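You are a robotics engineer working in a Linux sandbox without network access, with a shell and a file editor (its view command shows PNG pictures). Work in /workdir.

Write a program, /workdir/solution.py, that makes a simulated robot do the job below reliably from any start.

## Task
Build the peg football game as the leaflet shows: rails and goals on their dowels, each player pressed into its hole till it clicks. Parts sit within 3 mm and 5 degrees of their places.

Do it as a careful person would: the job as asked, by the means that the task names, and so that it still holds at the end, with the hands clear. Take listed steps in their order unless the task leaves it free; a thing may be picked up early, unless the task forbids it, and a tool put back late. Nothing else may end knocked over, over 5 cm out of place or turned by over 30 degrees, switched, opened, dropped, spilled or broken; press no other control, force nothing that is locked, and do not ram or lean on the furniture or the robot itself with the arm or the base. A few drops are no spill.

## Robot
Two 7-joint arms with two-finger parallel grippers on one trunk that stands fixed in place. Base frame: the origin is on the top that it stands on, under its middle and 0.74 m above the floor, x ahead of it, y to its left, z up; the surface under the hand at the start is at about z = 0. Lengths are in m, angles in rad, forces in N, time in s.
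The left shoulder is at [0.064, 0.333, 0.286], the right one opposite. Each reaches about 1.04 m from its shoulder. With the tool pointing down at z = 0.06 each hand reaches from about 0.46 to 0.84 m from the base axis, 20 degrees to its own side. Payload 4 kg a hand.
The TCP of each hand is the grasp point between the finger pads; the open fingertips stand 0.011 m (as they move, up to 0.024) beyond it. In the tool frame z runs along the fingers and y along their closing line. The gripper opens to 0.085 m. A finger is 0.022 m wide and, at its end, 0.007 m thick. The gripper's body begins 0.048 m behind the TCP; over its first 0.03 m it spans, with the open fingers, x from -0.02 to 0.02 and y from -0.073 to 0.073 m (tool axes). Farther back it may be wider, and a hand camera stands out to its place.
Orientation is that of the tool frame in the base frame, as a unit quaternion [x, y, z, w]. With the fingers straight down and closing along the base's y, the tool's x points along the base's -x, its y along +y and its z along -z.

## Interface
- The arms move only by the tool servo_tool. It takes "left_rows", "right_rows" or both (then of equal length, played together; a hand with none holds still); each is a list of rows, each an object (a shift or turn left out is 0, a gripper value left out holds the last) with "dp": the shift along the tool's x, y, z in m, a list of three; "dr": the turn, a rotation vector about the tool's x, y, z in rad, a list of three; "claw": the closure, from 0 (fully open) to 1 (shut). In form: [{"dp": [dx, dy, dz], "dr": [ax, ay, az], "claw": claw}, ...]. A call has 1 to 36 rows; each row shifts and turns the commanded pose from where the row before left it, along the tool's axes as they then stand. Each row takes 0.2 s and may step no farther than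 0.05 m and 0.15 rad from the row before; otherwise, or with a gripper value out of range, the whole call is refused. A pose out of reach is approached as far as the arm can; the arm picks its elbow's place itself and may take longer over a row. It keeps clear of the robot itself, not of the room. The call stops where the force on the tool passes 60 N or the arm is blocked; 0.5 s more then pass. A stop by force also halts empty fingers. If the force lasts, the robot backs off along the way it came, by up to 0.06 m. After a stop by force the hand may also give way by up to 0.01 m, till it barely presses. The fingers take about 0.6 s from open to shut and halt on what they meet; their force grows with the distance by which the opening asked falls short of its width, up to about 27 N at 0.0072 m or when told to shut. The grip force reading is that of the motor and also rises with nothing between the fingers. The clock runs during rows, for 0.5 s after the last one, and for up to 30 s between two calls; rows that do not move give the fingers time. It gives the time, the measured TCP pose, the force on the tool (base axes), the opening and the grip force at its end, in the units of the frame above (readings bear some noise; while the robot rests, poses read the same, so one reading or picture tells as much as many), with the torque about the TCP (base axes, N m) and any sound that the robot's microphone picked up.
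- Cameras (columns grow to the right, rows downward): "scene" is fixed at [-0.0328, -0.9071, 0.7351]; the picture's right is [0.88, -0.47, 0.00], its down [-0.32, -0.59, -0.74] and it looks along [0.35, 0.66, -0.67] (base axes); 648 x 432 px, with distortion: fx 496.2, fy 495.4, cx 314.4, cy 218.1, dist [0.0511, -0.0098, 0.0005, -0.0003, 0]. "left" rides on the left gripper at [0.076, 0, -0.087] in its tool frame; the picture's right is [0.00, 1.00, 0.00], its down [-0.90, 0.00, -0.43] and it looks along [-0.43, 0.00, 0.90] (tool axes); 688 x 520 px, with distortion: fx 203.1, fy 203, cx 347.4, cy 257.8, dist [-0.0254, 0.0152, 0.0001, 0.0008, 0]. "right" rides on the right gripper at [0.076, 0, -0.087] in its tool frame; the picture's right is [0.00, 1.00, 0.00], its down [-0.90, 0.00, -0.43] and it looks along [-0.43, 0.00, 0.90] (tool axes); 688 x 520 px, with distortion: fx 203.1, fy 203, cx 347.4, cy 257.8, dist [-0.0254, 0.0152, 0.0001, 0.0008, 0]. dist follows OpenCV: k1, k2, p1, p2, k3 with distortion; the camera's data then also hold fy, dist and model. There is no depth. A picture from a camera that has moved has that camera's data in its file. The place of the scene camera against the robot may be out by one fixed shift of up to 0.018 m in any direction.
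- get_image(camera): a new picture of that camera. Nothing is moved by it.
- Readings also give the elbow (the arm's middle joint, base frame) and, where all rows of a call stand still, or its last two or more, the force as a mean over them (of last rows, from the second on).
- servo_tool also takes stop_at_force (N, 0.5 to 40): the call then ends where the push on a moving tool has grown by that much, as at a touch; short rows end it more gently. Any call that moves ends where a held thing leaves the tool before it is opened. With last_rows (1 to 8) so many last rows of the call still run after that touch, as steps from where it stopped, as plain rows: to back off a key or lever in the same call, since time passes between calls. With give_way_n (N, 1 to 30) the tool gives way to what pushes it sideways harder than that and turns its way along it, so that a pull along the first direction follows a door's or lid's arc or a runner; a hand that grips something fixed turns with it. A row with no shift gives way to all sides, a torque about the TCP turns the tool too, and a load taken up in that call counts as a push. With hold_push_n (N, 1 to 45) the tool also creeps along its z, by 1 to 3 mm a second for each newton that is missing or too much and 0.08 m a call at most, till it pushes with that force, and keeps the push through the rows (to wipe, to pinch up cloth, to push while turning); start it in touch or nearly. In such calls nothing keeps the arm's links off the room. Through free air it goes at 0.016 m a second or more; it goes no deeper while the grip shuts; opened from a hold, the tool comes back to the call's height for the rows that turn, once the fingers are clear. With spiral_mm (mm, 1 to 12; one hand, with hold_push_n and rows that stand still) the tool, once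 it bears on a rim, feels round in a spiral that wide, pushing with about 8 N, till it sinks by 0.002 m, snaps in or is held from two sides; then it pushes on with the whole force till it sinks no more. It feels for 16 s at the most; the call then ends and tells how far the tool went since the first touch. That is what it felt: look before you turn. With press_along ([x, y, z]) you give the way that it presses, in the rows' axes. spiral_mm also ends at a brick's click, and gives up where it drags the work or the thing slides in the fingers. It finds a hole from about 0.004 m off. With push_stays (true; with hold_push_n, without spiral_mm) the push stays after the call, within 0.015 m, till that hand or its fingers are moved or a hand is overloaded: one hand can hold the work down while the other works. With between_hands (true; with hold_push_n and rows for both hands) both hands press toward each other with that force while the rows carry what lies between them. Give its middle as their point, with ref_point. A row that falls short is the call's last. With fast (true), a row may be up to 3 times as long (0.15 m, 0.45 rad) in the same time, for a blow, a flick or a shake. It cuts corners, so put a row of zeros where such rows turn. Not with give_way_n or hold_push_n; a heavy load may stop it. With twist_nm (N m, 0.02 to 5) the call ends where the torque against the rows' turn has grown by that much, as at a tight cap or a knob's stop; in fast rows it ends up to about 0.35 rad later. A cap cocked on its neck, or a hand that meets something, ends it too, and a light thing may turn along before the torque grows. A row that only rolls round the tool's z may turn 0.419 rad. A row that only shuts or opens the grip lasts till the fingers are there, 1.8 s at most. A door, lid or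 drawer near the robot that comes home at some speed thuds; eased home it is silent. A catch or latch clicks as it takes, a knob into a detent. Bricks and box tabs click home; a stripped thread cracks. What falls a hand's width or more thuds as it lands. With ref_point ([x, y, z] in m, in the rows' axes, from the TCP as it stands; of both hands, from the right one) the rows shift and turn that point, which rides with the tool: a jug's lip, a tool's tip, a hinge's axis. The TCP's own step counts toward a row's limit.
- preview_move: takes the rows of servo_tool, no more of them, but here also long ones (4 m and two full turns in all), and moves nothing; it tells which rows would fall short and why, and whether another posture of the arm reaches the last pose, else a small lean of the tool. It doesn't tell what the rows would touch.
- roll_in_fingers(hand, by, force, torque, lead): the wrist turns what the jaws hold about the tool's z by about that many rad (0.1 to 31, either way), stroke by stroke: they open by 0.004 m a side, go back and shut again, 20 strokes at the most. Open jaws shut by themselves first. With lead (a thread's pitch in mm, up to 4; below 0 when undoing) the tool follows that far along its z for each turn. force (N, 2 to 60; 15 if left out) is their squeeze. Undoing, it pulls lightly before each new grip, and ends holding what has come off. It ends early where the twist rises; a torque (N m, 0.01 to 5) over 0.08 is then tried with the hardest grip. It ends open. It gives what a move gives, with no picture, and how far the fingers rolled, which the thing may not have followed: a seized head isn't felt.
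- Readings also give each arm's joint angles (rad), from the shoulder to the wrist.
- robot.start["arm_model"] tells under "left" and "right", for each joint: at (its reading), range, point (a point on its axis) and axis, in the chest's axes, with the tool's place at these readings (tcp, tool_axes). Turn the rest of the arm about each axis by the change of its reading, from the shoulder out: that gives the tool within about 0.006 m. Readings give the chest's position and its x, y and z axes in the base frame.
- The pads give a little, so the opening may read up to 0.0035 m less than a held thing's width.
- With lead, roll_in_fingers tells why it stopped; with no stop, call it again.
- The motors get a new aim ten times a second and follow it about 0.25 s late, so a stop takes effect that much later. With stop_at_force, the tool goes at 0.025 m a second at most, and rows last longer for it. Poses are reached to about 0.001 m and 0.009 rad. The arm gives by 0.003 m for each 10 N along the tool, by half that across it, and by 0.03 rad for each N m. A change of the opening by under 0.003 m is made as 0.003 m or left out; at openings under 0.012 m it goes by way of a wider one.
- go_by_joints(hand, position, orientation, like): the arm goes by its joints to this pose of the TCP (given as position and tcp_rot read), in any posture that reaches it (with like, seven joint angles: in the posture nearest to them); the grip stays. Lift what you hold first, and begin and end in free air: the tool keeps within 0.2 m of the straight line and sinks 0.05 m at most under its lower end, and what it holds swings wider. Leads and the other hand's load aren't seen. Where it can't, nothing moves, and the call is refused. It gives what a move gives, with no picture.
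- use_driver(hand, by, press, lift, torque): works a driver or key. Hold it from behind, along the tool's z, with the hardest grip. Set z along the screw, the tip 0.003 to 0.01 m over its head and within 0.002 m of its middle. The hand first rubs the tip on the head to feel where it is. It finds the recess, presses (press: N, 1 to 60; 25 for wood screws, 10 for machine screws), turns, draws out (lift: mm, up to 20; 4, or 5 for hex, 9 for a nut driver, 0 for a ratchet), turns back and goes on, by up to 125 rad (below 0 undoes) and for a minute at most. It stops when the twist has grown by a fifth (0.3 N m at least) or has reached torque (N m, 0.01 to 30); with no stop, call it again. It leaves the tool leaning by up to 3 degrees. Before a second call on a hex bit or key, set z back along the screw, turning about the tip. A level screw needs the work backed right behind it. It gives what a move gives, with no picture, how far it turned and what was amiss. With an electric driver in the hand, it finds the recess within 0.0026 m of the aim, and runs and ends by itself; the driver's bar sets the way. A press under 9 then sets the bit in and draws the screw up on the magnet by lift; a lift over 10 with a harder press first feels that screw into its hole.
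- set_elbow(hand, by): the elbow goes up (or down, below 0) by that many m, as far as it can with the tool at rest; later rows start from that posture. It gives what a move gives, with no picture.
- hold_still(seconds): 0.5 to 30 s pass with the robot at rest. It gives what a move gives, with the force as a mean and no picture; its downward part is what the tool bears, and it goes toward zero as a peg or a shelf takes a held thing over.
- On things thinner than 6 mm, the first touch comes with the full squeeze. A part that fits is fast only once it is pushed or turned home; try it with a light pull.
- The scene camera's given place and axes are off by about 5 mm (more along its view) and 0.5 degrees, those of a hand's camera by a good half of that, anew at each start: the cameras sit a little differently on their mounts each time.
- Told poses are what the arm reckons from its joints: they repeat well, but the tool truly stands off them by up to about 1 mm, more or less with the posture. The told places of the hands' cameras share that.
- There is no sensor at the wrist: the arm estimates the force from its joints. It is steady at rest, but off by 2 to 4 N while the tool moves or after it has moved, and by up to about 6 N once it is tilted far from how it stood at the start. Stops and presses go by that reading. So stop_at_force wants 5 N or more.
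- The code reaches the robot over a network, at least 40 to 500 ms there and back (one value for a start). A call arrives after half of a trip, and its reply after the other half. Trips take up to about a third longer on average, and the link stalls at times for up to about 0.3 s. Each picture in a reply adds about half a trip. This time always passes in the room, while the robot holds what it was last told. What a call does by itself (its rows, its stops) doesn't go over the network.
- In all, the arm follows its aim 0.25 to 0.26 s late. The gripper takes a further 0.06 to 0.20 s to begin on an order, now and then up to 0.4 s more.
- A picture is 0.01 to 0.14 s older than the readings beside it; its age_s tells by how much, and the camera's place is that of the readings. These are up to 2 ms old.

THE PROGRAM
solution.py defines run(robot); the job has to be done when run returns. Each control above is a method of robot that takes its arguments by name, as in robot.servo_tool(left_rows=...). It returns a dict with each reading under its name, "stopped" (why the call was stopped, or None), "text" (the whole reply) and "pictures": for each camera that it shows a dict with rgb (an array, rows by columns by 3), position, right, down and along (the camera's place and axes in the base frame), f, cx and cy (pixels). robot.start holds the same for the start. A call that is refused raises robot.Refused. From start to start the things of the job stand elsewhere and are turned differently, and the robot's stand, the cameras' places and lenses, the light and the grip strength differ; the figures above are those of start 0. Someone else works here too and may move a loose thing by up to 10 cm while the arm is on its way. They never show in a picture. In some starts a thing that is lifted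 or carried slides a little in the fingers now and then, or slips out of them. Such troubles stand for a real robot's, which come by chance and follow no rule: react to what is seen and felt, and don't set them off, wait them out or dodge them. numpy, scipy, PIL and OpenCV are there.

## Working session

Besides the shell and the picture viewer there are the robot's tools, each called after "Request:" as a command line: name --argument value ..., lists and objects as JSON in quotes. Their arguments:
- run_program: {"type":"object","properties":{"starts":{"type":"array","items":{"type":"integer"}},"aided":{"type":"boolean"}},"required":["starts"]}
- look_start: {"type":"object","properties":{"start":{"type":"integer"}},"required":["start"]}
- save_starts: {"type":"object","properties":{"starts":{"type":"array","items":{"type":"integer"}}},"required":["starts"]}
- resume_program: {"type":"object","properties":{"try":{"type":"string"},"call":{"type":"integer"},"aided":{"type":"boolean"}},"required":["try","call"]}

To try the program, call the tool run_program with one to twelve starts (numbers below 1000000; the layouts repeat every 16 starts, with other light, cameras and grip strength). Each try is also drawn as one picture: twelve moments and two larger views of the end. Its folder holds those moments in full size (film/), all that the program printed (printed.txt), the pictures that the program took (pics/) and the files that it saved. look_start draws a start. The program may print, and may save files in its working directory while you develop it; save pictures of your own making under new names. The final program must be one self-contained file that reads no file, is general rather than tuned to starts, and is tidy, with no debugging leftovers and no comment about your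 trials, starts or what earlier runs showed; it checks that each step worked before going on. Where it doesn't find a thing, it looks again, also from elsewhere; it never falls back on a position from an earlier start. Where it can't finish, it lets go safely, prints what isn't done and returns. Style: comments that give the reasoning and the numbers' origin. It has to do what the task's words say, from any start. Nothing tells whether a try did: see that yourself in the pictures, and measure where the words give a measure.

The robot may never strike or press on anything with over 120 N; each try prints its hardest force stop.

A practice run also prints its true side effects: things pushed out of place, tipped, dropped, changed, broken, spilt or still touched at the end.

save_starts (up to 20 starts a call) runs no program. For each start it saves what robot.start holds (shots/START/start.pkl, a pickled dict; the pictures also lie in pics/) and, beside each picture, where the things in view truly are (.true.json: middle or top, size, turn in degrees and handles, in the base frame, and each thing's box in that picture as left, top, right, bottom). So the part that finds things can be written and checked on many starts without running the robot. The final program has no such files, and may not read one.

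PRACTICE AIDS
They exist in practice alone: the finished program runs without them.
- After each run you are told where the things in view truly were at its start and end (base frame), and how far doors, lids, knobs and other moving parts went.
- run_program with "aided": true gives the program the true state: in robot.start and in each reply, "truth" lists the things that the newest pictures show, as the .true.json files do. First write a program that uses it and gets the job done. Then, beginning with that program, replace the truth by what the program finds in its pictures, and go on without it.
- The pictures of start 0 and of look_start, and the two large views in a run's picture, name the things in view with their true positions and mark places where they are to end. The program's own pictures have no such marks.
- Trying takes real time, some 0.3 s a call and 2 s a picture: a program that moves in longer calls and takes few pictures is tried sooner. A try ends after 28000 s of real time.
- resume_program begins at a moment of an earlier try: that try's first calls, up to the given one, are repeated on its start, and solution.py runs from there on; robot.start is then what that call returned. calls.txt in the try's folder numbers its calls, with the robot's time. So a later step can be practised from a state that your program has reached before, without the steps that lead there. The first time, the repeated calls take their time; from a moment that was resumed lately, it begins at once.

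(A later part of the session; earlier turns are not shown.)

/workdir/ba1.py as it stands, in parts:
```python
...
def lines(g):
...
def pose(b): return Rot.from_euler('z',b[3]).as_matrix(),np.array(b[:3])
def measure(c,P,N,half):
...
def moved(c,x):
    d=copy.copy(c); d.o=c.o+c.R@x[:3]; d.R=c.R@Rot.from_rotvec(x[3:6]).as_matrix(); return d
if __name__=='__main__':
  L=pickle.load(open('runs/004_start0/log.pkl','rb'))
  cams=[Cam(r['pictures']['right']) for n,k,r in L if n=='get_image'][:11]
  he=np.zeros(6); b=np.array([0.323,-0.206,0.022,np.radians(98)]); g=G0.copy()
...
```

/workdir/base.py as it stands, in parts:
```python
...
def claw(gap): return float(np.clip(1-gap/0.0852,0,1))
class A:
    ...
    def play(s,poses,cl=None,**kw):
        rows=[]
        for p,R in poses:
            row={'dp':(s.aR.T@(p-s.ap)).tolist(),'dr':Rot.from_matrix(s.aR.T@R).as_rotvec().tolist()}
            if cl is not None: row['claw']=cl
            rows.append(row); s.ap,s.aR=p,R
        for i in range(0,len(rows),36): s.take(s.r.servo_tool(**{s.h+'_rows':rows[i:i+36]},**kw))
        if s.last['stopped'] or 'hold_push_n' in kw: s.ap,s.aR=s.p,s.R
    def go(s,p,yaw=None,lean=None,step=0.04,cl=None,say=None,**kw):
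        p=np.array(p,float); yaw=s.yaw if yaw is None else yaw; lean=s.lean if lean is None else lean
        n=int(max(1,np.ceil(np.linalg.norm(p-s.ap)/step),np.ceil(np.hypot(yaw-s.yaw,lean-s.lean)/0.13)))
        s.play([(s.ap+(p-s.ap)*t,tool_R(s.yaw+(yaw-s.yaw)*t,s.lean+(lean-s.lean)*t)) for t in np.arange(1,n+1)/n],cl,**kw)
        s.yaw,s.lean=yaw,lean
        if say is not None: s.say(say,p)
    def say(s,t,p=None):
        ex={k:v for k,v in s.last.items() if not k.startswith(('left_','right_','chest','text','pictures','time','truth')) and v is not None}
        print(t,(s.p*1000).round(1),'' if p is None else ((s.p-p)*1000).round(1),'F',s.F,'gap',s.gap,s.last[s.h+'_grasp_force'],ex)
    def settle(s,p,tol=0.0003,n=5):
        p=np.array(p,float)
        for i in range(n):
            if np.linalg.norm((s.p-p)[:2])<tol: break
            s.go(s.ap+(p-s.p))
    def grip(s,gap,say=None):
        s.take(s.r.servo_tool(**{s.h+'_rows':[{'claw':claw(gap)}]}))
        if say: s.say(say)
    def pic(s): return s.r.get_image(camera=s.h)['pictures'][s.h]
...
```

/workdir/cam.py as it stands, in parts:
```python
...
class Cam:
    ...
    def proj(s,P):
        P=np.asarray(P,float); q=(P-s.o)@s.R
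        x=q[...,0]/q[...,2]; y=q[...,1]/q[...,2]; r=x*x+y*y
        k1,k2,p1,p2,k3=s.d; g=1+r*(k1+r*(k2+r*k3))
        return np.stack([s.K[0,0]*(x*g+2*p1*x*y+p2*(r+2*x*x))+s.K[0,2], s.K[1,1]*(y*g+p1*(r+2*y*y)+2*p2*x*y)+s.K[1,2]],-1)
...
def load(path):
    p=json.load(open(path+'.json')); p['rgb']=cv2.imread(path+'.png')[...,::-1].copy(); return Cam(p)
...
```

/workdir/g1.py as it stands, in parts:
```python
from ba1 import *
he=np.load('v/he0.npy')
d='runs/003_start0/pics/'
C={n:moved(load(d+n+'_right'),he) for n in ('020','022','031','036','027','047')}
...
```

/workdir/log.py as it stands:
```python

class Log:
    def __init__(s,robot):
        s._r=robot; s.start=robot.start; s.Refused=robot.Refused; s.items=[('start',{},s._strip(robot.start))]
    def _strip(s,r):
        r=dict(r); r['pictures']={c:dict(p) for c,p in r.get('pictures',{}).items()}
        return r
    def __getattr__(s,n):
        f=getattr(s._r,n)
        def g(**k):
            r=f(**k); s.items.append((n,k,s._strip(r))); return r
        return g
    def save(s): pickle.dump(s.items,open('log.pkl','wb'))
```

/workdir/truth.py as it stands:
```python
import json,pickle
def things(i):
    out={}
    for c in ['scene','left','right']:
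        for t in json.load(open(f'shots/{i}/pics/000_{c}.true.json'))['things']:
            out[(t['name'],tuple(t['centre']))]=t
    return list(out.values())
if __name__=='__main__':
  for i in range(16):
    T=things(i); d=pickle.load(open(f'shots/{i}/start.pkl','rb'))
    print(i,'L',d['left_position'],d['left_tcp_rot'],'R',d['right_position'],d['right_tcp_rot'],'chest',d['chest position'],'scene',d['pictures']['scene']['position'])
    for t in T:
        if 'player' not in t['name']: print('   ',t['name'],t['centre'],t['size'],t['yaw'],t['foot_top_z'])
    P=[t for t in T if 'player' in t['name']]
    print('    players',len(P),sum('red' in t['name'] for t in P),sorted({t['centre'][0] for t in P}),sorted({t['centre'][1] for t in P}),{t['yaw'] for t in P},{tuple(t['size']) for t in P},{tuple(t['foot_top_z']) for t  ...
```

View /workdir/v/a.png

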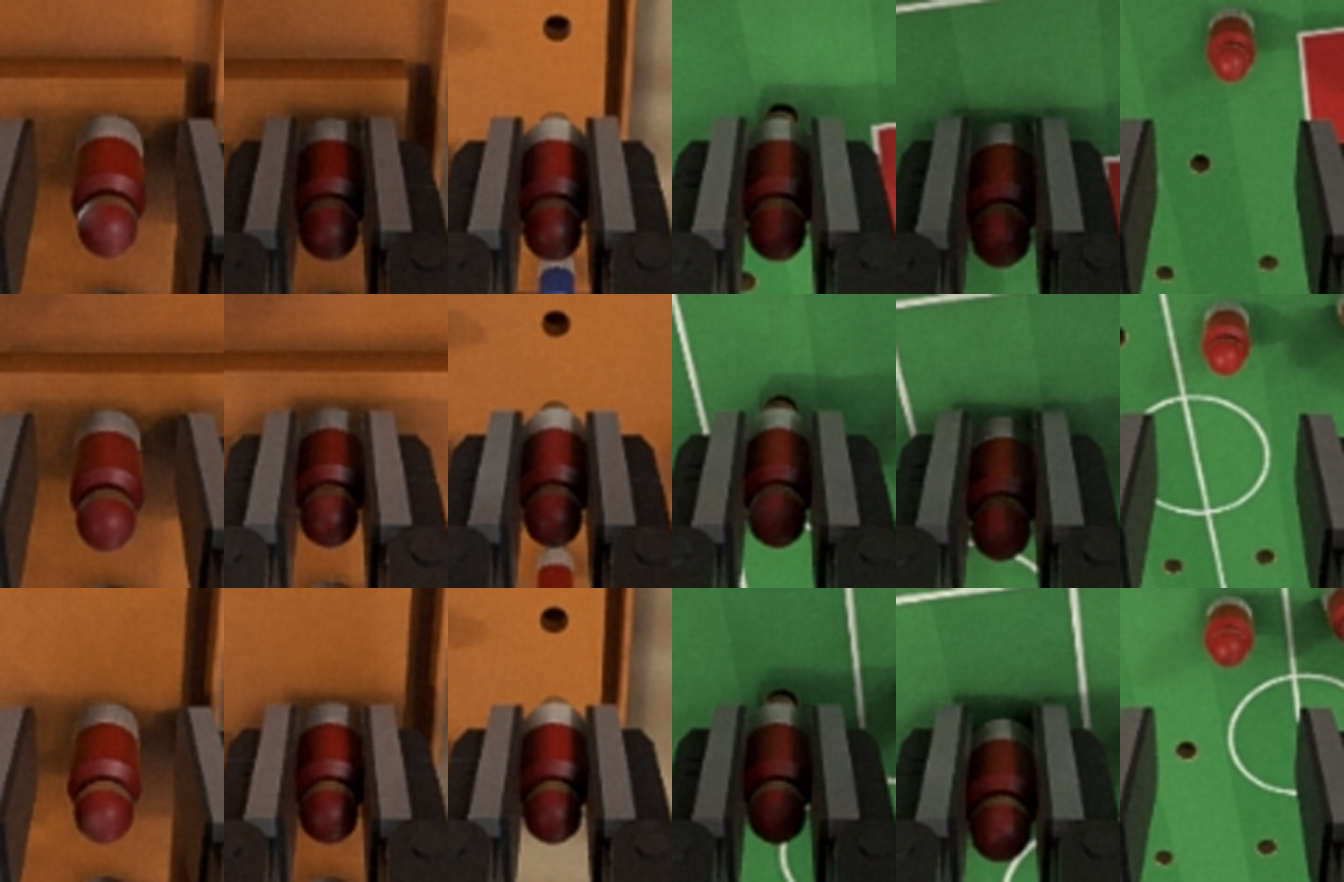

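```bash
cd /workdir; cat > pl.py <<'E'
from ba1 import *
g=np.array([.1476,.0927,.088,.0492,.0273])
PL,NL=lines(g)
def board_fit(c,b):
    b=np.array(b,float)
    for half in (0.003,0.002):
        R,t=pose(b); ok,u,n=measure(c,PL@R.T+t,NL@R.T,half)
        def f(x):
            R,t=pose([x[0],x[1],x[2],x[3]]); return ((c.proj(PL[ok]@R.T+t)-u[ok])*n[ok]).sum(1)
        s=least_squares(f,b,loss='cauchy',f_scale=0.3,x_scale=1e-3); b=s.x
    return b
def contour(c,p,S):
    rb,zw,zs,zh,rh=S
    d=c.o-p; a=np.arctan2(d[1],d[0]); P=[];T=[];K=[]
    for k,z in enumerate((0,zw,zs)):
        for t in a+np.radians(np.arange(-60,61,12)): P.append([rb*np.cos(t),rb*np.sin(t),z]);T.append([-np.sin(t),np.cos(t),0]);K.append(k)
    da=np.arccos(min(1,rb/np.hypot(d[0],d[1])))
    for t in (a-da,a+da):
        for z in np.linspace(0.002,0.019,8): P.append([rb*np.cos(t),rb*np.sin(t),z]);T.append([0,0,1]);K.append(3)
    h=np.array([0,0,zh]); v=d-h; v/=np.linalg.norm(v); e1=np.cross(v,[0,0,1]); e1/=np.linalg.norm(e1); e2=np.cross(e1,v)
    for t in np.radians(np.arange(0,181,12)): P.append(h+rh*(np.cos(t)*e1+np.sin(t)*e2));T.append(-np.sin(t)*e1+np.cos(t)*e2);K.append(4)
    return np.array(P),np.array(T),np.array(K)
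def edges(c,P,T,reach):
    im=c.rgb.astype(np.float32)
    u=c.proj(P); t=c.proj(P+1e-4*T)-u; t/=np.linalg.norm(t,axis=1,keepdims=True); n=np.c_[-t[:,1],t[:,0]]
    s=np.arange(-reach-1,reach+1.01,0.25); uv=(u[:,None]+s[None,:,None]*n[:,None]).astype(np.float32)
    pr=cv2.remap(im,uv[...,0],uv[...,1],cv2.INTER_CUBIC); pr=cv2.GaussianBlur(pr,(9,1),2)
    gr=np.linalg.norm(pr[:,4:]-pr[:,:-4],axis=2); s=s[2:-2]
    i=gr[:,1:-1].argmax(1)+1; ar=np.arange(len(u)); a,b,cc=gr[ar,i-1],gr[ar,i],gr[ar,i+1]
    ok=(b>=a)&(b>=cc)&(b>6)
    off=s[i]+0.25*0.5*(a-cc)/np.minimum(a-2*b+cc,-1e-6)
    return ok,u+off[:,None]*n,n,b
S0=np.array([0.0075,0.008,0.0205,0.0273,0.0055])
if __name__=='__main__':
    he=np.load('v/he0.npy'); d='runs/003_start0/pics/'
    C=[moved(load(d+n+'_right'),he) for n in ('020','022','027','031','036')]
    L=pickle.load(open('runs/005_start0/log.pkl','rb'))
    C5=[moved(Cam(r['pictures']['right']),he) for n,k,r in L if n=='get_image'][1:]
    C+=C5[:2]
    pts=np.array([(x,y,0.015) for x in (0.26,0.315) for y in (-0.588,-0.536,-0.484,-0.432)])
    S=S0.copy()
    for it in range(3):
        ms=[]
        for c in C:
            for j,p in enumerate(pts):
                u=c.proj(np.array([p,p+[0,0,0.033]])); el=np.degrees(np.arctan2(c.o[2]-0.03,np.linalg.norm((c.o-p)[:2])))
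                if u.min()<25 or u[:,0].max()>660 or u[:,1].max()>(280 if c is not C[-1] else 330) or el>66: continue
                P,T,K=contour(c,p,S); ms.append((c,j,K)+edges(c,P+p,T,2))
        def f(x):
            S=x[:5]; q=np.c_[x[6:].reshape(-1,2),np.full(8,x[5])]
            return np.concatenate([((c.proj(contour(c,q[j],S)[0]+q[j])-u)*n).sum(1)[ok] for c,j,K,ok,u,n,b in ms])
        s=least_squares(f,np.r_[S,pts[0,2],pts[:,:2].ravel()],loss='cauchy',f_scale=0.4,x_scale=1e-3)
        S=s.x[:5]; pts=np.c_[s.x[6:].reshape(-1,2),np.full(8,s.x[5])]
        print(len(ms),S*1000,s.x[5]*1000,np.median(abs(s.fun)))
    print((pts[:,:2]*1000).ravel())
    K=np.concatenate([m[2][m[3]] for m in ms]); print([np.median(abs(s.fun[K==k])).round(2) for k in range(5)])
    np.save('v/S.npy',S)
    holes=[(-65,-55),(-20,-55),(20,-55),(65,-55),(45,0),(105,0)]
    players=[(0.315,-0.588),(0.315,-0.536),(0.26,-0.588),(0.315,-0.484),(0.26,-0.536),(0.205,-0.588)]
    def fit(c,p,kinds):
        p=np.array(p,float)
        for it in range(3):
            P,T,K=contour(c,p,S); ok,u,n,b=edges(c,P+p,T,2); ok&=np.isin(K,kinds)
            s=least_squares(lambda x:((c.proj(P+np.r_[x,p[2]])-u)*n).sum(1)[ok],p[:2],loss='cauchy',f_scale=0.4,x_scale=1e-3); p[:2]=s.x
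        return p
    for k in range(6):
        cs=C5[7*k:7*k+7]; p=np.r_[players[k],pts[0,2]]
        ps=[fit(cs[j],p,(0,1,2,3,4)) for j in (0,1,2)]
        loc=cs[2].R.T@(ps[2]-cs[2].o)
        b=board_fit(cs[4],[0.32328,-0.2056,0.022,np.radians(98.39)]); R,t=pose(b); h=t+R@np.r_[holes[k],0]/1000
        q=cs[4].o+cs[4].R@loc
        print(k,[((x-p)[:2]*1000).round(2).tolist() for x in ps],'board',b[:3]*1000,np.degrees(b[3]).round(2),'carried',(q-h)*1000,[((fit(cs[4],q,kk)-h)[:2]*1000).round(2).tolist() for kk in [(0,1,2),(4,)]])
E
python3 pl.py
```

```text
16 [ 7.402  7.983 20.675 27.286  5.656] 15.364390266830668 0.3734378479424645
16 [ 7.457  8.007 20.718 27.326  5.765] 15.28216479029264 0.3949361216083449
16 [ 7.449  8.011 20.728 27.348  5.751] 15.287156099967563 0.40545147202184106
[ 2.598e+02 -5.882e+02  1.059e+12 -3.029e+12  2.597e+02 -4.841e+02  2.596e+02 -4.313e+02  3.143e+02 -5.884e+02  3.142e+02 -5.362e+02  3.142e+02 -4.840e+02  3.146e+02
 -4.316e+02]
[np.float64(0.34), np.float64(0.29), np.float64(0.42), np.float64(0.58), np.float64(0.43)]
0 [[-0.3, -0.09], [-0.56, -0.26], [-0.92, -0.06]] board [ 322.883 -206.026   22.361] 98.44 carried [-0.189  0.39  11.552] [[-0.15, 0.28], [-0.25, 0.39]]
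1 [[-0.45, -0.14], [-0.56, -0.07], [-0.44, 0.18]] board [ 323.199 -206.057   22.326] 98.44 carried [ 0.37   0.028 11.695] [[0.43, 0.26], [0.43, 0.14]]
2 [[-0.42, -0.05], [-0.71, -0.1], [-0.77, -0.34]] board [ 323.16  -206.045   22.195] 98.45 carried [ 0.363  0.442 12.219] [[0.45, 0.56], [0.33, 0.48]]
3 [[-0.57, -0.08], [-0.66, -0.19], [-0.58, 0.17]] board [ 323.245 -205.885   22.286] 98.47 carried [ 1.77  -0.224 12.65 ] [[1.58, -0.15], [1.44, -0.14]]
4 [[-0.58, 0.18], [-0.55, -0.04], [-0.49, 0.17]] board [ 323.131 -206.006   22.041] 98.44 carried [ 1.825  0.164 12.288] [[1.91, 0.26], [1.82, 0.19]]
5 [[-0.4, 0.0], [-0.43, -0.05], [-0.43, 0.04]] board [ 323.257 -205.971   22.095] 98.43 carried [ 2.955 -0.322 12.201] [[2.96, -0.35], [2.96, -0.39]]
```

```bash
cd /workdir; sed -i "s/if not k.startswith(('left_','right_','chest','text','pictures','time','truth')) and v is not None}/if not k.startswith(('left','right','chest','text','pictures','time','truth','stopped ')) and v is not None}/" base.py; cat base.py log.py > solution.py; cat >> solution.py <<'E'
def main(robot):
    L=A(robot,'left'); a=A(robot,'right')
    L.go([0.35,0.3,0.30])
    th=np.radians(98.44); Rb=Rot.from_euler('z',th).as_matrix(); tb=np.array([0.3232,-0.2060,0])
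    W=lambda x,y,z: tb+Rb@np.array([x,y,0])/1000+[0,0,z]
    a.go([0.35,-0.4,0.15],np.pi)
    def pick(x,y,h):
        x-=0.0005
        a.go([x,y,0.11],cl=claw(0.032))
        g=np.array([x,y,0.015+0.004+0.0235]); a.go(g,step=0.015); a.settle(g)
        a.grip(0); a.pic(); off=a.p-np.array([x,y,0.015]); off[1]=0
        a.go(g+[0,0,0.015],step=0.003); a.go([x,y,0.11])
        t=W(*h,0.022)+off
        a.go(t+[0,0,0.07]); a.go(t+[0,0,0.012],step=0.02); a.settle(t+[0,0,0.012]); a.say('hover',t); a.pic()
        return t
    def press(t):
        a.grip(0.032); a.go(a.ap+[0,0,0.05]); a.pic(); a.grip(0)
        top=np.r_[t[:2],0.022+0.033+0.023]
        a.go(top+[0,0,0.012]); a.settle(top+[0,0,0.012])
        for d in (10,8,7,6,5,4,3,2,1,0,-1,-2,-3,-4,-6,-8):
            a.go(a.ap*[1,1,0]+[0,0,top[2]+d/1000]); a.say(' p%d'%d,top)
        a.go(top+[0,0,0.04])
    t=pick(0.315,-0.588,(-65,-55))
    base=a.ap-t
    for i in range(-3,4):
        for j in range(-3,4):
            o=np.array([i,j,0])*0.0004
            a.go(t+base+o); p0=a.p
            a.go(t+base+o-[0,0,0.005],step=0.0017)
            print('G',i,j,*((p0-t)*1000).round(1),*((a.p-t)*1000).round(1),*a.F,a.last.get('heard',''))
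            a.go(t+base+o,step=0.005)
    a.pic()
    a.settle(t+[0,0,0.012])
    a.go(a.ap-[0,0,0.006],step=0.002,say='in')
    if a.p[2]-t[2]<0.008: press(t)
    t=pick(0.315,-0.536,(-20,-55))
    a.go(a.ap+[0.0015,0,-0.002])
    a.play([(a.ap,a.aR)]*3,hold_push_n=14,spiral_mm=3); a.say('spiral',t); print(a.last['text'][:600]); a.pic()
    press(t)
    t=pick(0.26,-0.588,(20,-55))
    a.go(a.ap+[0,0.001,-0.002])
    a.play([(a.ap,a.aR)]*3,hold_push_n=14,spiral_mm=2); a.say('spiral',t); a.pic()
    for d in (2,4,6,8):
        a.go(a.ap+[0,0,0.002],say='pull')
    a.grip(0.032); a.go(a.ap+[0,0,0.05]); a.pic()
E
```

```text
(no output)
```

Request:
run_program --starts '[0]'

```text
start 0: the program ran to its end; ended at 252 s after 260 calls; force stops 0; side effects: none; picture: runs/006_start0/film.png
truly, at the start (base frame, m): football board middle [0.323, -0.206, 0.016], turned 98.0 degrees; long side rail middle [0.33, 0.182, 0.014], turned 0.0 degrees; short end rail middle [0.33, 0.085, 0.014], turned 0.0 degrees; goal middle [0.377, -0.51, 0.024], turned 0.0 degrees; long side rail middle [0.33, 0.134, 0.014], turned 0.0 degrees; short end rail middle [0.33, 0.033, 0.014], turned 0.0 degrees; goal middle [0.437, -0.51, 0.024], turned 0.0 degrees; red player middle [0.315, -0.588, 0.026], turned -90.0 degrees; red player middle [0.26, -0.588, 0.026], turned -90.0 degrees; red player middle [0.205, -0.536, 0.026], turned -90.0 degrees; red player middle [0.315, -0.536, 0.026], turned -90.0 degrees; red player middle [0.205, -0.432, 0.026], turned -90.0 degrees; red player middle [0.205, -0.484, 0.026], turned -90.0 degrees; blue player middle [0.26, -0.432, 0.026], turned -90.0 degrees; blue player middle [0.26, -0.536, 0.026], turned -90.0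 degrees; blue player middle [0.315, -0.484, 0.026], turned -90.0 degrees
truly, at the end (base frame, m): football board middle [0.323, -0.206, 0.016], turned 98.0 degrees; long side rail middle [0.33, 0.182, 0.014], turned 0.0 degrees; short end rail middle [0.33, 0.085, 0.014], turned 0.0 degrees; goal middle [0.377, -0.51, 0.024], turned 0.0 degrees; long side rail middle [0.33, 0.134, 0.014], turned 0.0 degrees; short end rail middle [0.33, 0.033, 0.014], turned 0.0 degrees; goal middle [0.437, -0.51, 0.024], turned 0.0 degrees; red player middle [0.387, -0.262, 0.033], turned -78.0 degrees; red player middle [0.376, -0.178, 0.042], turned -89.0 degrees; red player middle [0.205, -0.536, 0.026], turned -90.0 degrees; red player middle [0.38, -0.218, 0.032], turned -89.0 degrees; red player middle [0.205, -0.432, 0.026], turned -90.0 degrees; red player middle [0.205, -0.484, 0.026], turned -90.0 degrees; blue player middle [0.26, -0.432, 0.026], turned -90.0 degrees; blue player middle [0.26, -0.536, 0.026], turned -90.0 degrees; blue player middle [0.315, -0.484, 0.026], turned -90.0 degrees
 1.0, 0.0, 0.0]
left_contact_force: [1.4, -0.5, 0.9]
left_mean force: [1.32, -0.51, 0.96]
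left_ft_torque: [0.37, -0.07, -0.28]
left_finger_gap: 0.0851
left_grasp_force: 0.1
left_joint angles: [0.424, -0.031, 0.318, 1.916, 0.01, 1.253, 3.033]
left_elbow: [0.0519, 0.34, 0.7059]
right_position: [0.3803, -0.2177, 0.0482]
right_tcp_rot: [1.0, 0.001, 0.004, 0.0]
right_contact_force: [0.4, 1.0, 1.3]
right_mean force: [-1.24, 0.77, 7.71]
right_ft_torque: [-0.23, -0.09, -0.05]
right_finger_gap: 0.0148
right_grasp_force: 27.0
rig
 p10 [ 381.6 -218.    87.4] [ 0.4 -0.3  9.4] F [-0.6  1.1  1.2] gap 0.0 21.8 {}
 p8 [ 381.6 -218.1   86.6] [ 0.4 -0.4  8.6] F [-0.7  1.   1.2] gap 0.0 22.2 {}
 p7 [ 381.4 -218.2   85.4] [ 0.2 -0.5  7.4] F [-0.4  0.9  1.4] gap 0.0 21.5 {}
 p6 [ 381.4 -218.2   84.4] [ 0.2 -0.5  6.4] F [-0.4  0.4  1.2] gap 0.0 22.1 {}
 p5 [ 381.3 -218.    83.3] [ 0.1 -0.3  5.3] F [-0.2  0.4  1.3] gap 0.0 21.8 {}
 p4 [ 381.4 -218.1   82.2] [ 0.2 -0.4  4.2] F [-0.1  0.4  1.2] gap 0.0 21.8 {}
 p3 [ 381.2 -218.1   81.1] [-0.  -0.4  3.1] F [-0.3  0.7  1. ] gap 0.0 22.0 {}
 p2 [ 381.3 -218.1   79.7] [ 0.1 -0.4  1.7] F [-0.3  0.8  1.1] gap 0.0 21.8 {}
 p1 [ 381.1 -218.3   78.7] [-0.1 -0.6  0.7] F [-0.2  0.8  0.9] gap 0.0 21.4 {}
 p0 [ 381.3 -218.2   77.7] [ 0.1 -0.5 -0.3] F [-0.1  1.1  1. ] gap 0.0 17.1 {}
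 p-1 [ 381.4 -218.1   77.6] [ 0.2 -0.4 -0.4] F [-0.3  1.   3.1] gap 0.0 17.3 {}
 p-2 [ 381.4 -218.1   77.5] [ 0.2 -0.4 -0.5] F [-1.1  0.7  5.9] gap 0.0 16.3 {}
 p-3 [ 381.4 -218.1   77.5] [ 0.2 -0.4 -0.5] F [-1.6  0.5  8.6] gap 0.0 17.0 {}
 p-4 [ 381.4 -218.1   77.4] [ 0.2 -0.4 -0.6] F [-2.3  0.4 11.2] gap 0.0 17.0 {}
 p-6 [ 381.4 -218.1   77.4] [ 0.2 -0.4 -0.6] F [-2.7  0.1 13.7] gap 0.0 17.2 {}
 p-8 [ 381.4 -218.1   77.3] [ 0.2 -0.4 -0.7] F [-3.8 -0.2 18.6] gap 0.0 17.7 {}
hover [ 374.2 -177.9   61.2] [-0.2  0.2 12.1] F [-0.1 -1.2 -0.8] gap 0.0148 27.2 {}
spiral [ 375.5 -178.1   53.2] [1.1 0.  4.1] F [-1.  -0.7  0.1] gap 0.0148 26.5 {'stopped': 'stopped in row 3 (right hand): it sank and bears again, or is held from two sides; the commanded pose is now the measured one', 'the right tool went since the first touch': [0.0014, -0.0016, -0.0053]}
pull [ 375.5 -178.1   53.2] [ 0.  0. -2.] F [ 0.1 -0.2 -5.7] gap 0.0148 26.7 {}
pull [ 375.3 -178.    57.7] [-0.2  0.1  0.5] F [-1.7 -0.4 -1. ] gap 0.0148 26.6 {}
pull [ 375.2 -178.    58.8] [-0.3  0.1 -0.4] F [-1.2 -0.2 -1.6] gap 0.0148 27.4 {}
pull [ 375.7 -178.    61.4] [0.2 0.1 0.2] F [-1.  -0.1 -1.8] gap 0.0148 26.9 {}
```

```bash
cd /workdir; grep '^G' runs/006_start0/printed.txt | awk '{printf "%s,%s>%s,%s z%s F%s,%s,%s %s| ", $4,$5,$7,$8,$9,$10,$11,$12,$13; if (NR%4==0) print ""}'; echo; grep -v '^G' runs/006_start0/printed.txt | tr -s ' ' | head -22 | cut -c1-330
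```

```text
-1.6,-1.4>-0.6,-0.6 z7.8 F0.8,3.4,1.5 | -0.7,-0.7>-1.3,-0.5 z7.5 F0.0,1.0,1.7 | -1.1,-0.6>-1.5,-0.6 z7.4 F-0.7,1.4,0.9 | -1.5,-0.7>-1.0,-0.4 z7.3 F-0.4,1.4,1.6 | 
-1.6,1.2>-1.1,-0.5 z7.6 F-0.1,0.7,1.7 | -1.2,0.9>-1.3,0.0 z7.5 F-0.2,-1.4,3.1 | -1.4,1.4>-1.4,1.4 z9.4 F-3.1,0.8,8.0 | -0.5,-1.3>-1.0,-0.6 z6.8 F-1.1,2.6,2.2 | 
-1.2,-1.0>-1.2,-0.5 z7.3 F0.1,2.0,3.0 | -1.1,-0.7>-0.9,-0.5 z6.9 F-0.2,0.9,3.5 | -1.0,-0.5>-0.7,-0.1 z6.9 F-1.3,-0.5,3.0 | -0.6,-0.2>-0.5,-0.1 z7.1 F-1.0,0.3,1.8 | 
-1.0,1.1>-0.8,0.2 z7.0 F-1.0,0.0,2.5 | -1.3,1.7>-0.8,0.8 z6.6 F-1.0,-1.3,3.7 | -0.7,-0.8>-0.5,-0.8 z9.4 F-1.2,1.4,8.8 | -0.3,-0.8>-0.7,0.0 z6.6 F-1.1,3.7,3.0 | 
-0.3,-0.9>-1.0,-0.1 z6.6 F-0.6,2.3,2.0 | -0.6,-0.5>-0.9,0.2 z6.3 F0.1,1.4,3.4 | -0.7,-0.1>-0.7,0.3 z6.3 F-0.6,0.1,2.2 | -0.6,0.4>-0.8,0.4 z6.4 F-0.9,-0.2,3.2 | 
-0.4,0.8>-0.7,0.5 z6.1 F-1.8,-1.8,3.1 | -0.0,-1.4>0.1,-1.3 z9.1 F-2.8,0.3,10.3 | 0.2,-1.4>-0.7,-0.2 z6.1 F-2.1,1.9,3.7 | -0.0,-0.4>-0.4,0.0 z6.1 F-1.3,0.2,3.4 | 
-0.1,0.1>-0.3,0.2 z5.8 F-1.2,0.6,4.5 | -0.5,0.2>-0.3,0.2 z5.7 F-1.5,-0.2,5.1 | 0.1,0.5>-0.3,0.3 z6.1 F-2.7,-2.7,4.7 | -0.3,0.4>-0.2,0.3 z5.8 F-1.7,-2.5,5.2 | 
-0.0,0.0>-0.0,-0.1 z6.0 F-2.1,4.1,5.1 | -0.1,-0.2>0.1,0.1 z5.9 F-3.4,2.2,4.7 | -0.2,-0.1>-0.0,0.0 z5.8 F-3.9,1.2,5.5 | 0.1,0.1>-0.0,0.1 z5.4 F-3.3,1.2,5.6 | 
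0.2,0.0>0.4,0.1 z6.5 F-1.4,0.4,5.4 | 0.5,0.1>0.5,0.3 z6.2 F-2.9,-2.2,6.1 | 0.3,0.2>0.5,0.2 z6.4 F-2.8,-2.2,5.9 | 0.3,-0.1>0.4,0.0 z6.3 F-3.5,3.1,6.1 | 
0.5,-0.3>0.5,-0.2 z6.2 F-3.7,3.0,6.1 | 0.4,0.0>0.4,0.0 z6.0 F-2.9,0.9,7.1 | 0.2,0.0>0.3,0.2 z6.3 F-2.8,0.2,6.5 | 0.5,-0.1>0.5,0.2 z6.1 F-2.9,0.0,7.2 | 
0.5,0.3>0.4,0.4 z6.0 F-4.0,-2.4,7.2 | 0.4,0.3>0.4,0.2 z5.9 F-4.0,-2.3,7.7 | 0.8,0.1>0.6,-0.1 z6.0 F-4.7,3.0,7.4 | 0.5,-0.1>0.4,0.1 z5.9 F-5.0,0.9,7.4 | 
0.6,0.2>0.8,0.0 z6.0 F-4.8,1.5,7.7 | 0.8,0.4>0.8,0.1 z5.8 F-3.0,0.5,8.8 | 0.7,0.3>0.9,0.0 z5.7 F-2.4,0.7,8.1 | 0.9,0.3>0.9,0.3 z5.5 F-3.8,-1.5,7.8 | 
0.9,0.2>1.0,0.1 z5.4 F-3.9,-2.0,8.5 | 
hover [ 387.4 -262.3 61.2] [ 0.3 -0.1 11.9] F [-0.6 2.1 -0.1] gap 0.0148 26.8 {}
in [ 387.8 -262. 56.2] [ 0.1 0.7 -3.9] F [-1.4 0.3 3.3] gap 0.0148 26.6 {}
 p10 [ 386.2 -262. 83.1] [-0.9 0.2 5.1] F [-0.7 -0.4 0.6] gap 0.0 17.0 {}
 p8 [ 387.3 -262.4 83.1] [ 0.2 -0.2 5.1] F [-1.5 -0.7 3.3] gap 0.0 17.1 {}
 p7 [ 388.2 -262.1 82.2] [1.1 0.1 4.2] F [-1.5 -0.6 4.6] gap 0.0 16.7 {}
 p6 [ 388.1 -262.4 82. ] [ 1. -0.2 4. ] F [-1.4 -0.8 5.3] gap 0.0 17.1 {}
 p5 [ 388.4 -262. 81.7] [1.3 0.2 3.7] F [-1.5 -1. 7.4] gap 0.0 17.7 {}
 p4 [ 388.4 -261.9 81.4] [1.3 0.3 3.4] F [-1.9 -0.8 10. ] gap 0.0 17.2 {}
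 p3 [ 388.4 -262. 81.4] [1.3 0.2 3.4] F [-1.9 -0.9 10. ] gap 0.0 16.6 {}
 p2 [ 388.5 -261.7 81. ] [1.4 0.5 3. ] F [-2.5 -0.9 12.5] gap 0.0 17.0 {}
 p1 [ 388.8 -261.7 80.9] [1.7 0.5 2.9] F [-2.8 -1. 15. ] gap 0.0 16.6 {}
 p0 [ 387.6 -261.6 77.7] [ 0.5 0.6 -0.3] F [-2.3 -1.1 9.6] gap 0.0 17.0 {'heard': 'snap'}
 p-1 [ 387.5 -261.7 77.7] [ 0.4 0.5 -0.3] F [-2.5 -0.9 12.7] gap 0.0 16.8 {}
 p-2 [ 387.6 -262. 77.6] [ 0.5 0.2 -0.4] F [-4.2 -0.5 15.8] gap 0.0 17.1 {}
 p-3 [ 387.6 -261.6 77.6] [ 0.5 0.6 -0.4] F [-4.2 -2. 18.1] gap 0.0 17.2 {}
 p-4 [ 387.7 -261.9 77.6] [ 0.6 0.3 -0.4] F [-5.2 -0.8 20.2] gap 0.0 17.3 {}
 p-6 [ 387.6 -261.9 77.5] [ 0.5 0.3 -0.5] F [-4.7 -1.3 22.8] gap 0.0 16.8 {}
 p-8 [ 387.6 -261.8 77.5] [ 0.5 0.4 -0.5] F [-5.7 -1.5 27.7] gap 0.0 17.5 {}
hover [ 381.3 -217. 62.1] [ 0.1 0.7 12.2] F [-0.5 0.6 0. ] gap 0.0148 26.7 {}
spiral [ 380.3 -217.7 48.2] [-0.9 0. -1.7] F [0.4 1. 1.3] gap 0.0148 27.0 {'stopped': 'stopped in row 3 (right hand): it sank and bears again, or is held from two sides; the commanded pose is now the measured one', 'the right tool went since the first touch': [-0.0026, -0.0003, -0.0108]}
time_s: 201.4
left_position: [0.3489, 0.3002, 0.2989]
```

```bash
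cd /workdir; cat > col.py <<'E'
from cam import *
from truth import things
from scipy.spatial.transform import Rotation as Rot
import collections,sys
np.set_printoptions(suppress=True,precision=2,linewidth=170)
S=collections.defaultdict(list)
for i in range(16):
    T=things(i)
    for h in ('left','right'):
        c=load(f'shots/{i}/pics/000_{h}'); im=cv2.GaussianBlur(c.rgb,(3,3),0).astype(float)
        def add(n,p):
            u,v=c.proj(np.array(p))
            if 5<u<680 and 5<v<280 and np.linalg.norm((p-c.o)[:2])<0.3: S[n].append(im[int(round(v)),int(round(u))])
        for t in T:
            p=np.array(t['centre']); R=Rot.from_euler('z',t['yaw'],degrees=True).as_matrix()
            if 'player' in t['name']: add(t['name'],p+[0,0,0.012]); add('rack',p+[0.0,0.0,-0.011]+R@[0,0.027*(1 if p[0]<0.3 else -1),0])
            if t['name']=='goal': add('goal',p+[0,0,0.02])
            if 'rail' in t['name']: add('rail',p+[0,0,0.01]); add('teal',p+[0,0,-0.01]+R@[0,0.026,0]) if 'short' in t['name'] else 0
            if 'board' in t['name']:
                for n,q in [('green',(0.04,0.03)),('green',(-0.07,-0.03)),('bluebox',(0.12,0.02)),('redbox',(-0.12,0.02))]: add(n,p+R@[*q,0.006])
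                add('table',p*[0,1,0]+[0.1,0,0]) if abs(t['yaw']%180-90)<30 else 0
for n,v in S.items():
    v=np.array(v); l=np.log(v+8)
    f=lambda x:np.percentile(x,[0,5,50,95,100])
    print(n.ljust(12),len(v),'R/G',f(l[:,0]-l[:,1]),'B/G',f(l[:,2]-l[:,1]),'max',f(v.max(1)).astype(int))
E
python3 col.py; python3 - <<'E'
import pickle
for i in range(16):
    d=pickle.load(open(f'/workdir/shots/{i}/start.pkl','rb'))
    print(i,[(round(p['f']),p['rgb'].shape[:2],p['dist'][:2].tolist()) for c,p in d['pictures'].items() if c=='left'],[ (d['pictures'][h]['position']-d[h+'_position']).round(4).tolist() for h in ('left','right')],d['pictures']['left']['along'],d['left_joint angles'][6],d['right_joint angles'][6])
E
```

```text
green        34 R/G [-0.67 -0.66 -0.6  -0.55 -0.52] B/G [-0.66 -0.63 -0.59 -0.53 -0.5 ] max [105 123 149 180 189]
bluebox      21 R/G [-0.61 -0.59 -0.5  -0.39 -0.39] B/G [0.48 0.49 0.55 0.61 0.63] max [111 117 158 179 179]
redbox       16 R/G [1.12 1.12 1.15 1.28 1.33] B/G [-0.18 -0.17 -0.11 -0.05 -0.05] max [132 152 190 240 251]
table        3 R/G [0.14 0.14 0.16 0.18 0.18] B/G [-0.33 -0.33 -0.29 -0.27 -0.26] max [131 132 144 156 158]
rail         61 R/G [0.02 0.15 0.22 0.34 0.39] B/G [-0.36 -0.32 -0.22 -0.14 -0.12] max [100 110 137 180 204]
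teal         32 R/G [-0.54 -0.53 -0.39 -0.25 -0.03] B/G [-0.18 -0.1  -0.05  0.01  0.02] max [ 28  87 108 138 148]
goal         32 R/G [-0.03 -0.02  0.    0.04  0.05] B/G [-0.12 -0.1  -0.05  0.    0.01] max [170 177 225 254 254]
red player   72 R/G [0.69 0.85 1.   1.11 1.15] B/G [-0.36 -0.28 -0.17 -0.06 -0.05] max [ 98 117 160 201 228]
rack         139 R/G [0.41 0.44 0.48 0.53 0.54] B/G [-0.8  -0.77 -0.68 -0.61 -0.56] max [128 131 187 231 241]
blue player  48 R/G [-0.38 -0.37 -0.28 -0.12  0.  ] B/G [0.31 0.42 0.49 0.53 0.54] max [ 59  97 131 171 188]
0 [(203, (520, 688), [-0.0254, 0.0152])] [[-0.0763, 0.0009, 0.0867], [-0.0774, 0.0008, 0.0873]] [ 4.310e-01 -5.000e-04 -9.024e-01] 2.292 -2.424
1 [(203, (520, 688), [-0.0254, 0.0152])] [[-0.0759, 0.0005, 0.0868], [-0.0768, 0.0005, 0.0874]] [ 4.317e-01  1.000e-04 -9.021e-01] 2.133 -2.501
2 [(203, (520, 688), [-0.0254, 0.0152])] [[-0.0764, 0.0006, 0.0867], [-0.0771, 0.0006, 0.0874]] [ 4.312e-01 -7.000e-04 -9.022e-01] 2.265 -2.456
3 [(203, (520, 688), [-0.0254, 0.0152])] [[-0.0764, 0.0011, 0.0869], [-0.0771, 0.0007, 0.0872]] [ 4.303e-01 -2.000e-04 -9.027e-01] 2.361 -2.543
4 [(203, (520, 688), [-0.0254, 0.0152])] [[-0.0765, 0.0006, 0.0868], [-0.0771, 0.001, 0.0872]] [ 4.303e-01  1.000e-04 -9.027e-01] 2.384 -2.45
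5 [(203, (520, 688), [-0.0254, 0.0152])] [[-0.0762, 0.0006, 0.0869], [-0.0771, 0.0007, 0.0874]] [ 0.432   0.0015 -0.9019] 2.477 -2.386
6 [(203, (520, 688), [-0.0254, 0.0152])] [[-0.0763, 0.0007, 0.0865], [-0.0772, 0.0003, 0.0872]] [ 0.4307 -0.0023 -0.9025] 2.299 -2.4
7 [(203, (520, 688), [-0.0254, 0.0152])] [[-0.0764, 0.0006, 0.0868], [-0.077, 0.0007, 0.0873]] [ 4.306e-01  7.000e-04 -9.026e-01] 2.48 -2.576
8 [(203, (520, 688), [-0.0254, 0.0152])] [[-0.0763, 0.0007, 0.0868], [-0.0773, 0.0006, 0.0871]] [ 4.336e-01  4.000e-04 -9.011e-01] 2.164 -2.407
9 [(203, (520, 688), [-0.0254, 0.0152])] [[-0.0759, 0.0012, 0.0869], [-0.0772, 0.0004, 0.0872]] [ 0.4285 -0.0024 -0.9035] 2.365 -2.409
10 [(203, (520, 688), [-0.0254, 0.0152])] [[-0.0761, 0.0007, 0.0866], [-0.0772, 0.0012, 0.0873]] [ 0.4314 -0.002  -0.9022] 2.463 2.325
11 [(203, (520, 688), [-0.0254, 0.0152])] [[-0.076, 0.0009, 0.0866], [-0.0771, 0.0006, 0.0873]] [ 4.316e-01 -9.000e-04 -9.021e-01] 2.576 2.382
12 [(203, (520, 688), [-0.0254, 0.0152])] [[-0.0761, 0.0008, 0.0869], [-0.0769, 0.001, 0.0874]] [ 0.4307 -0.0013 -0.9025] 2.445 -2.536
13 [(203, (520, 688), [-0.0254, 0.0152])] [[-0.0761, 0.0007, 0.0868], [-0.077, 0.0009, 0.0871]] [ 4.305e-01  5.000e-04 -9.026e-01] 2.466 -2.601
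14 [(203, (520, 688), [-0.0254, 0.0152])] [[-0.0763, 0.0005, 0.0866], [-0.077, 0.0006, 0.0875]] [ 4.289e-01 -8.000e-04 -9.034e-01] 2.136 -2.656
15 [(203, (520, 688), [-0.0254, 0.0152])] [[-0.0762, 0.0007, 0.0871], [-0.0773, 0.0005, 0.0874]] [ 0.4305  0.0016 -0.9026] 2.272 -2.44
```

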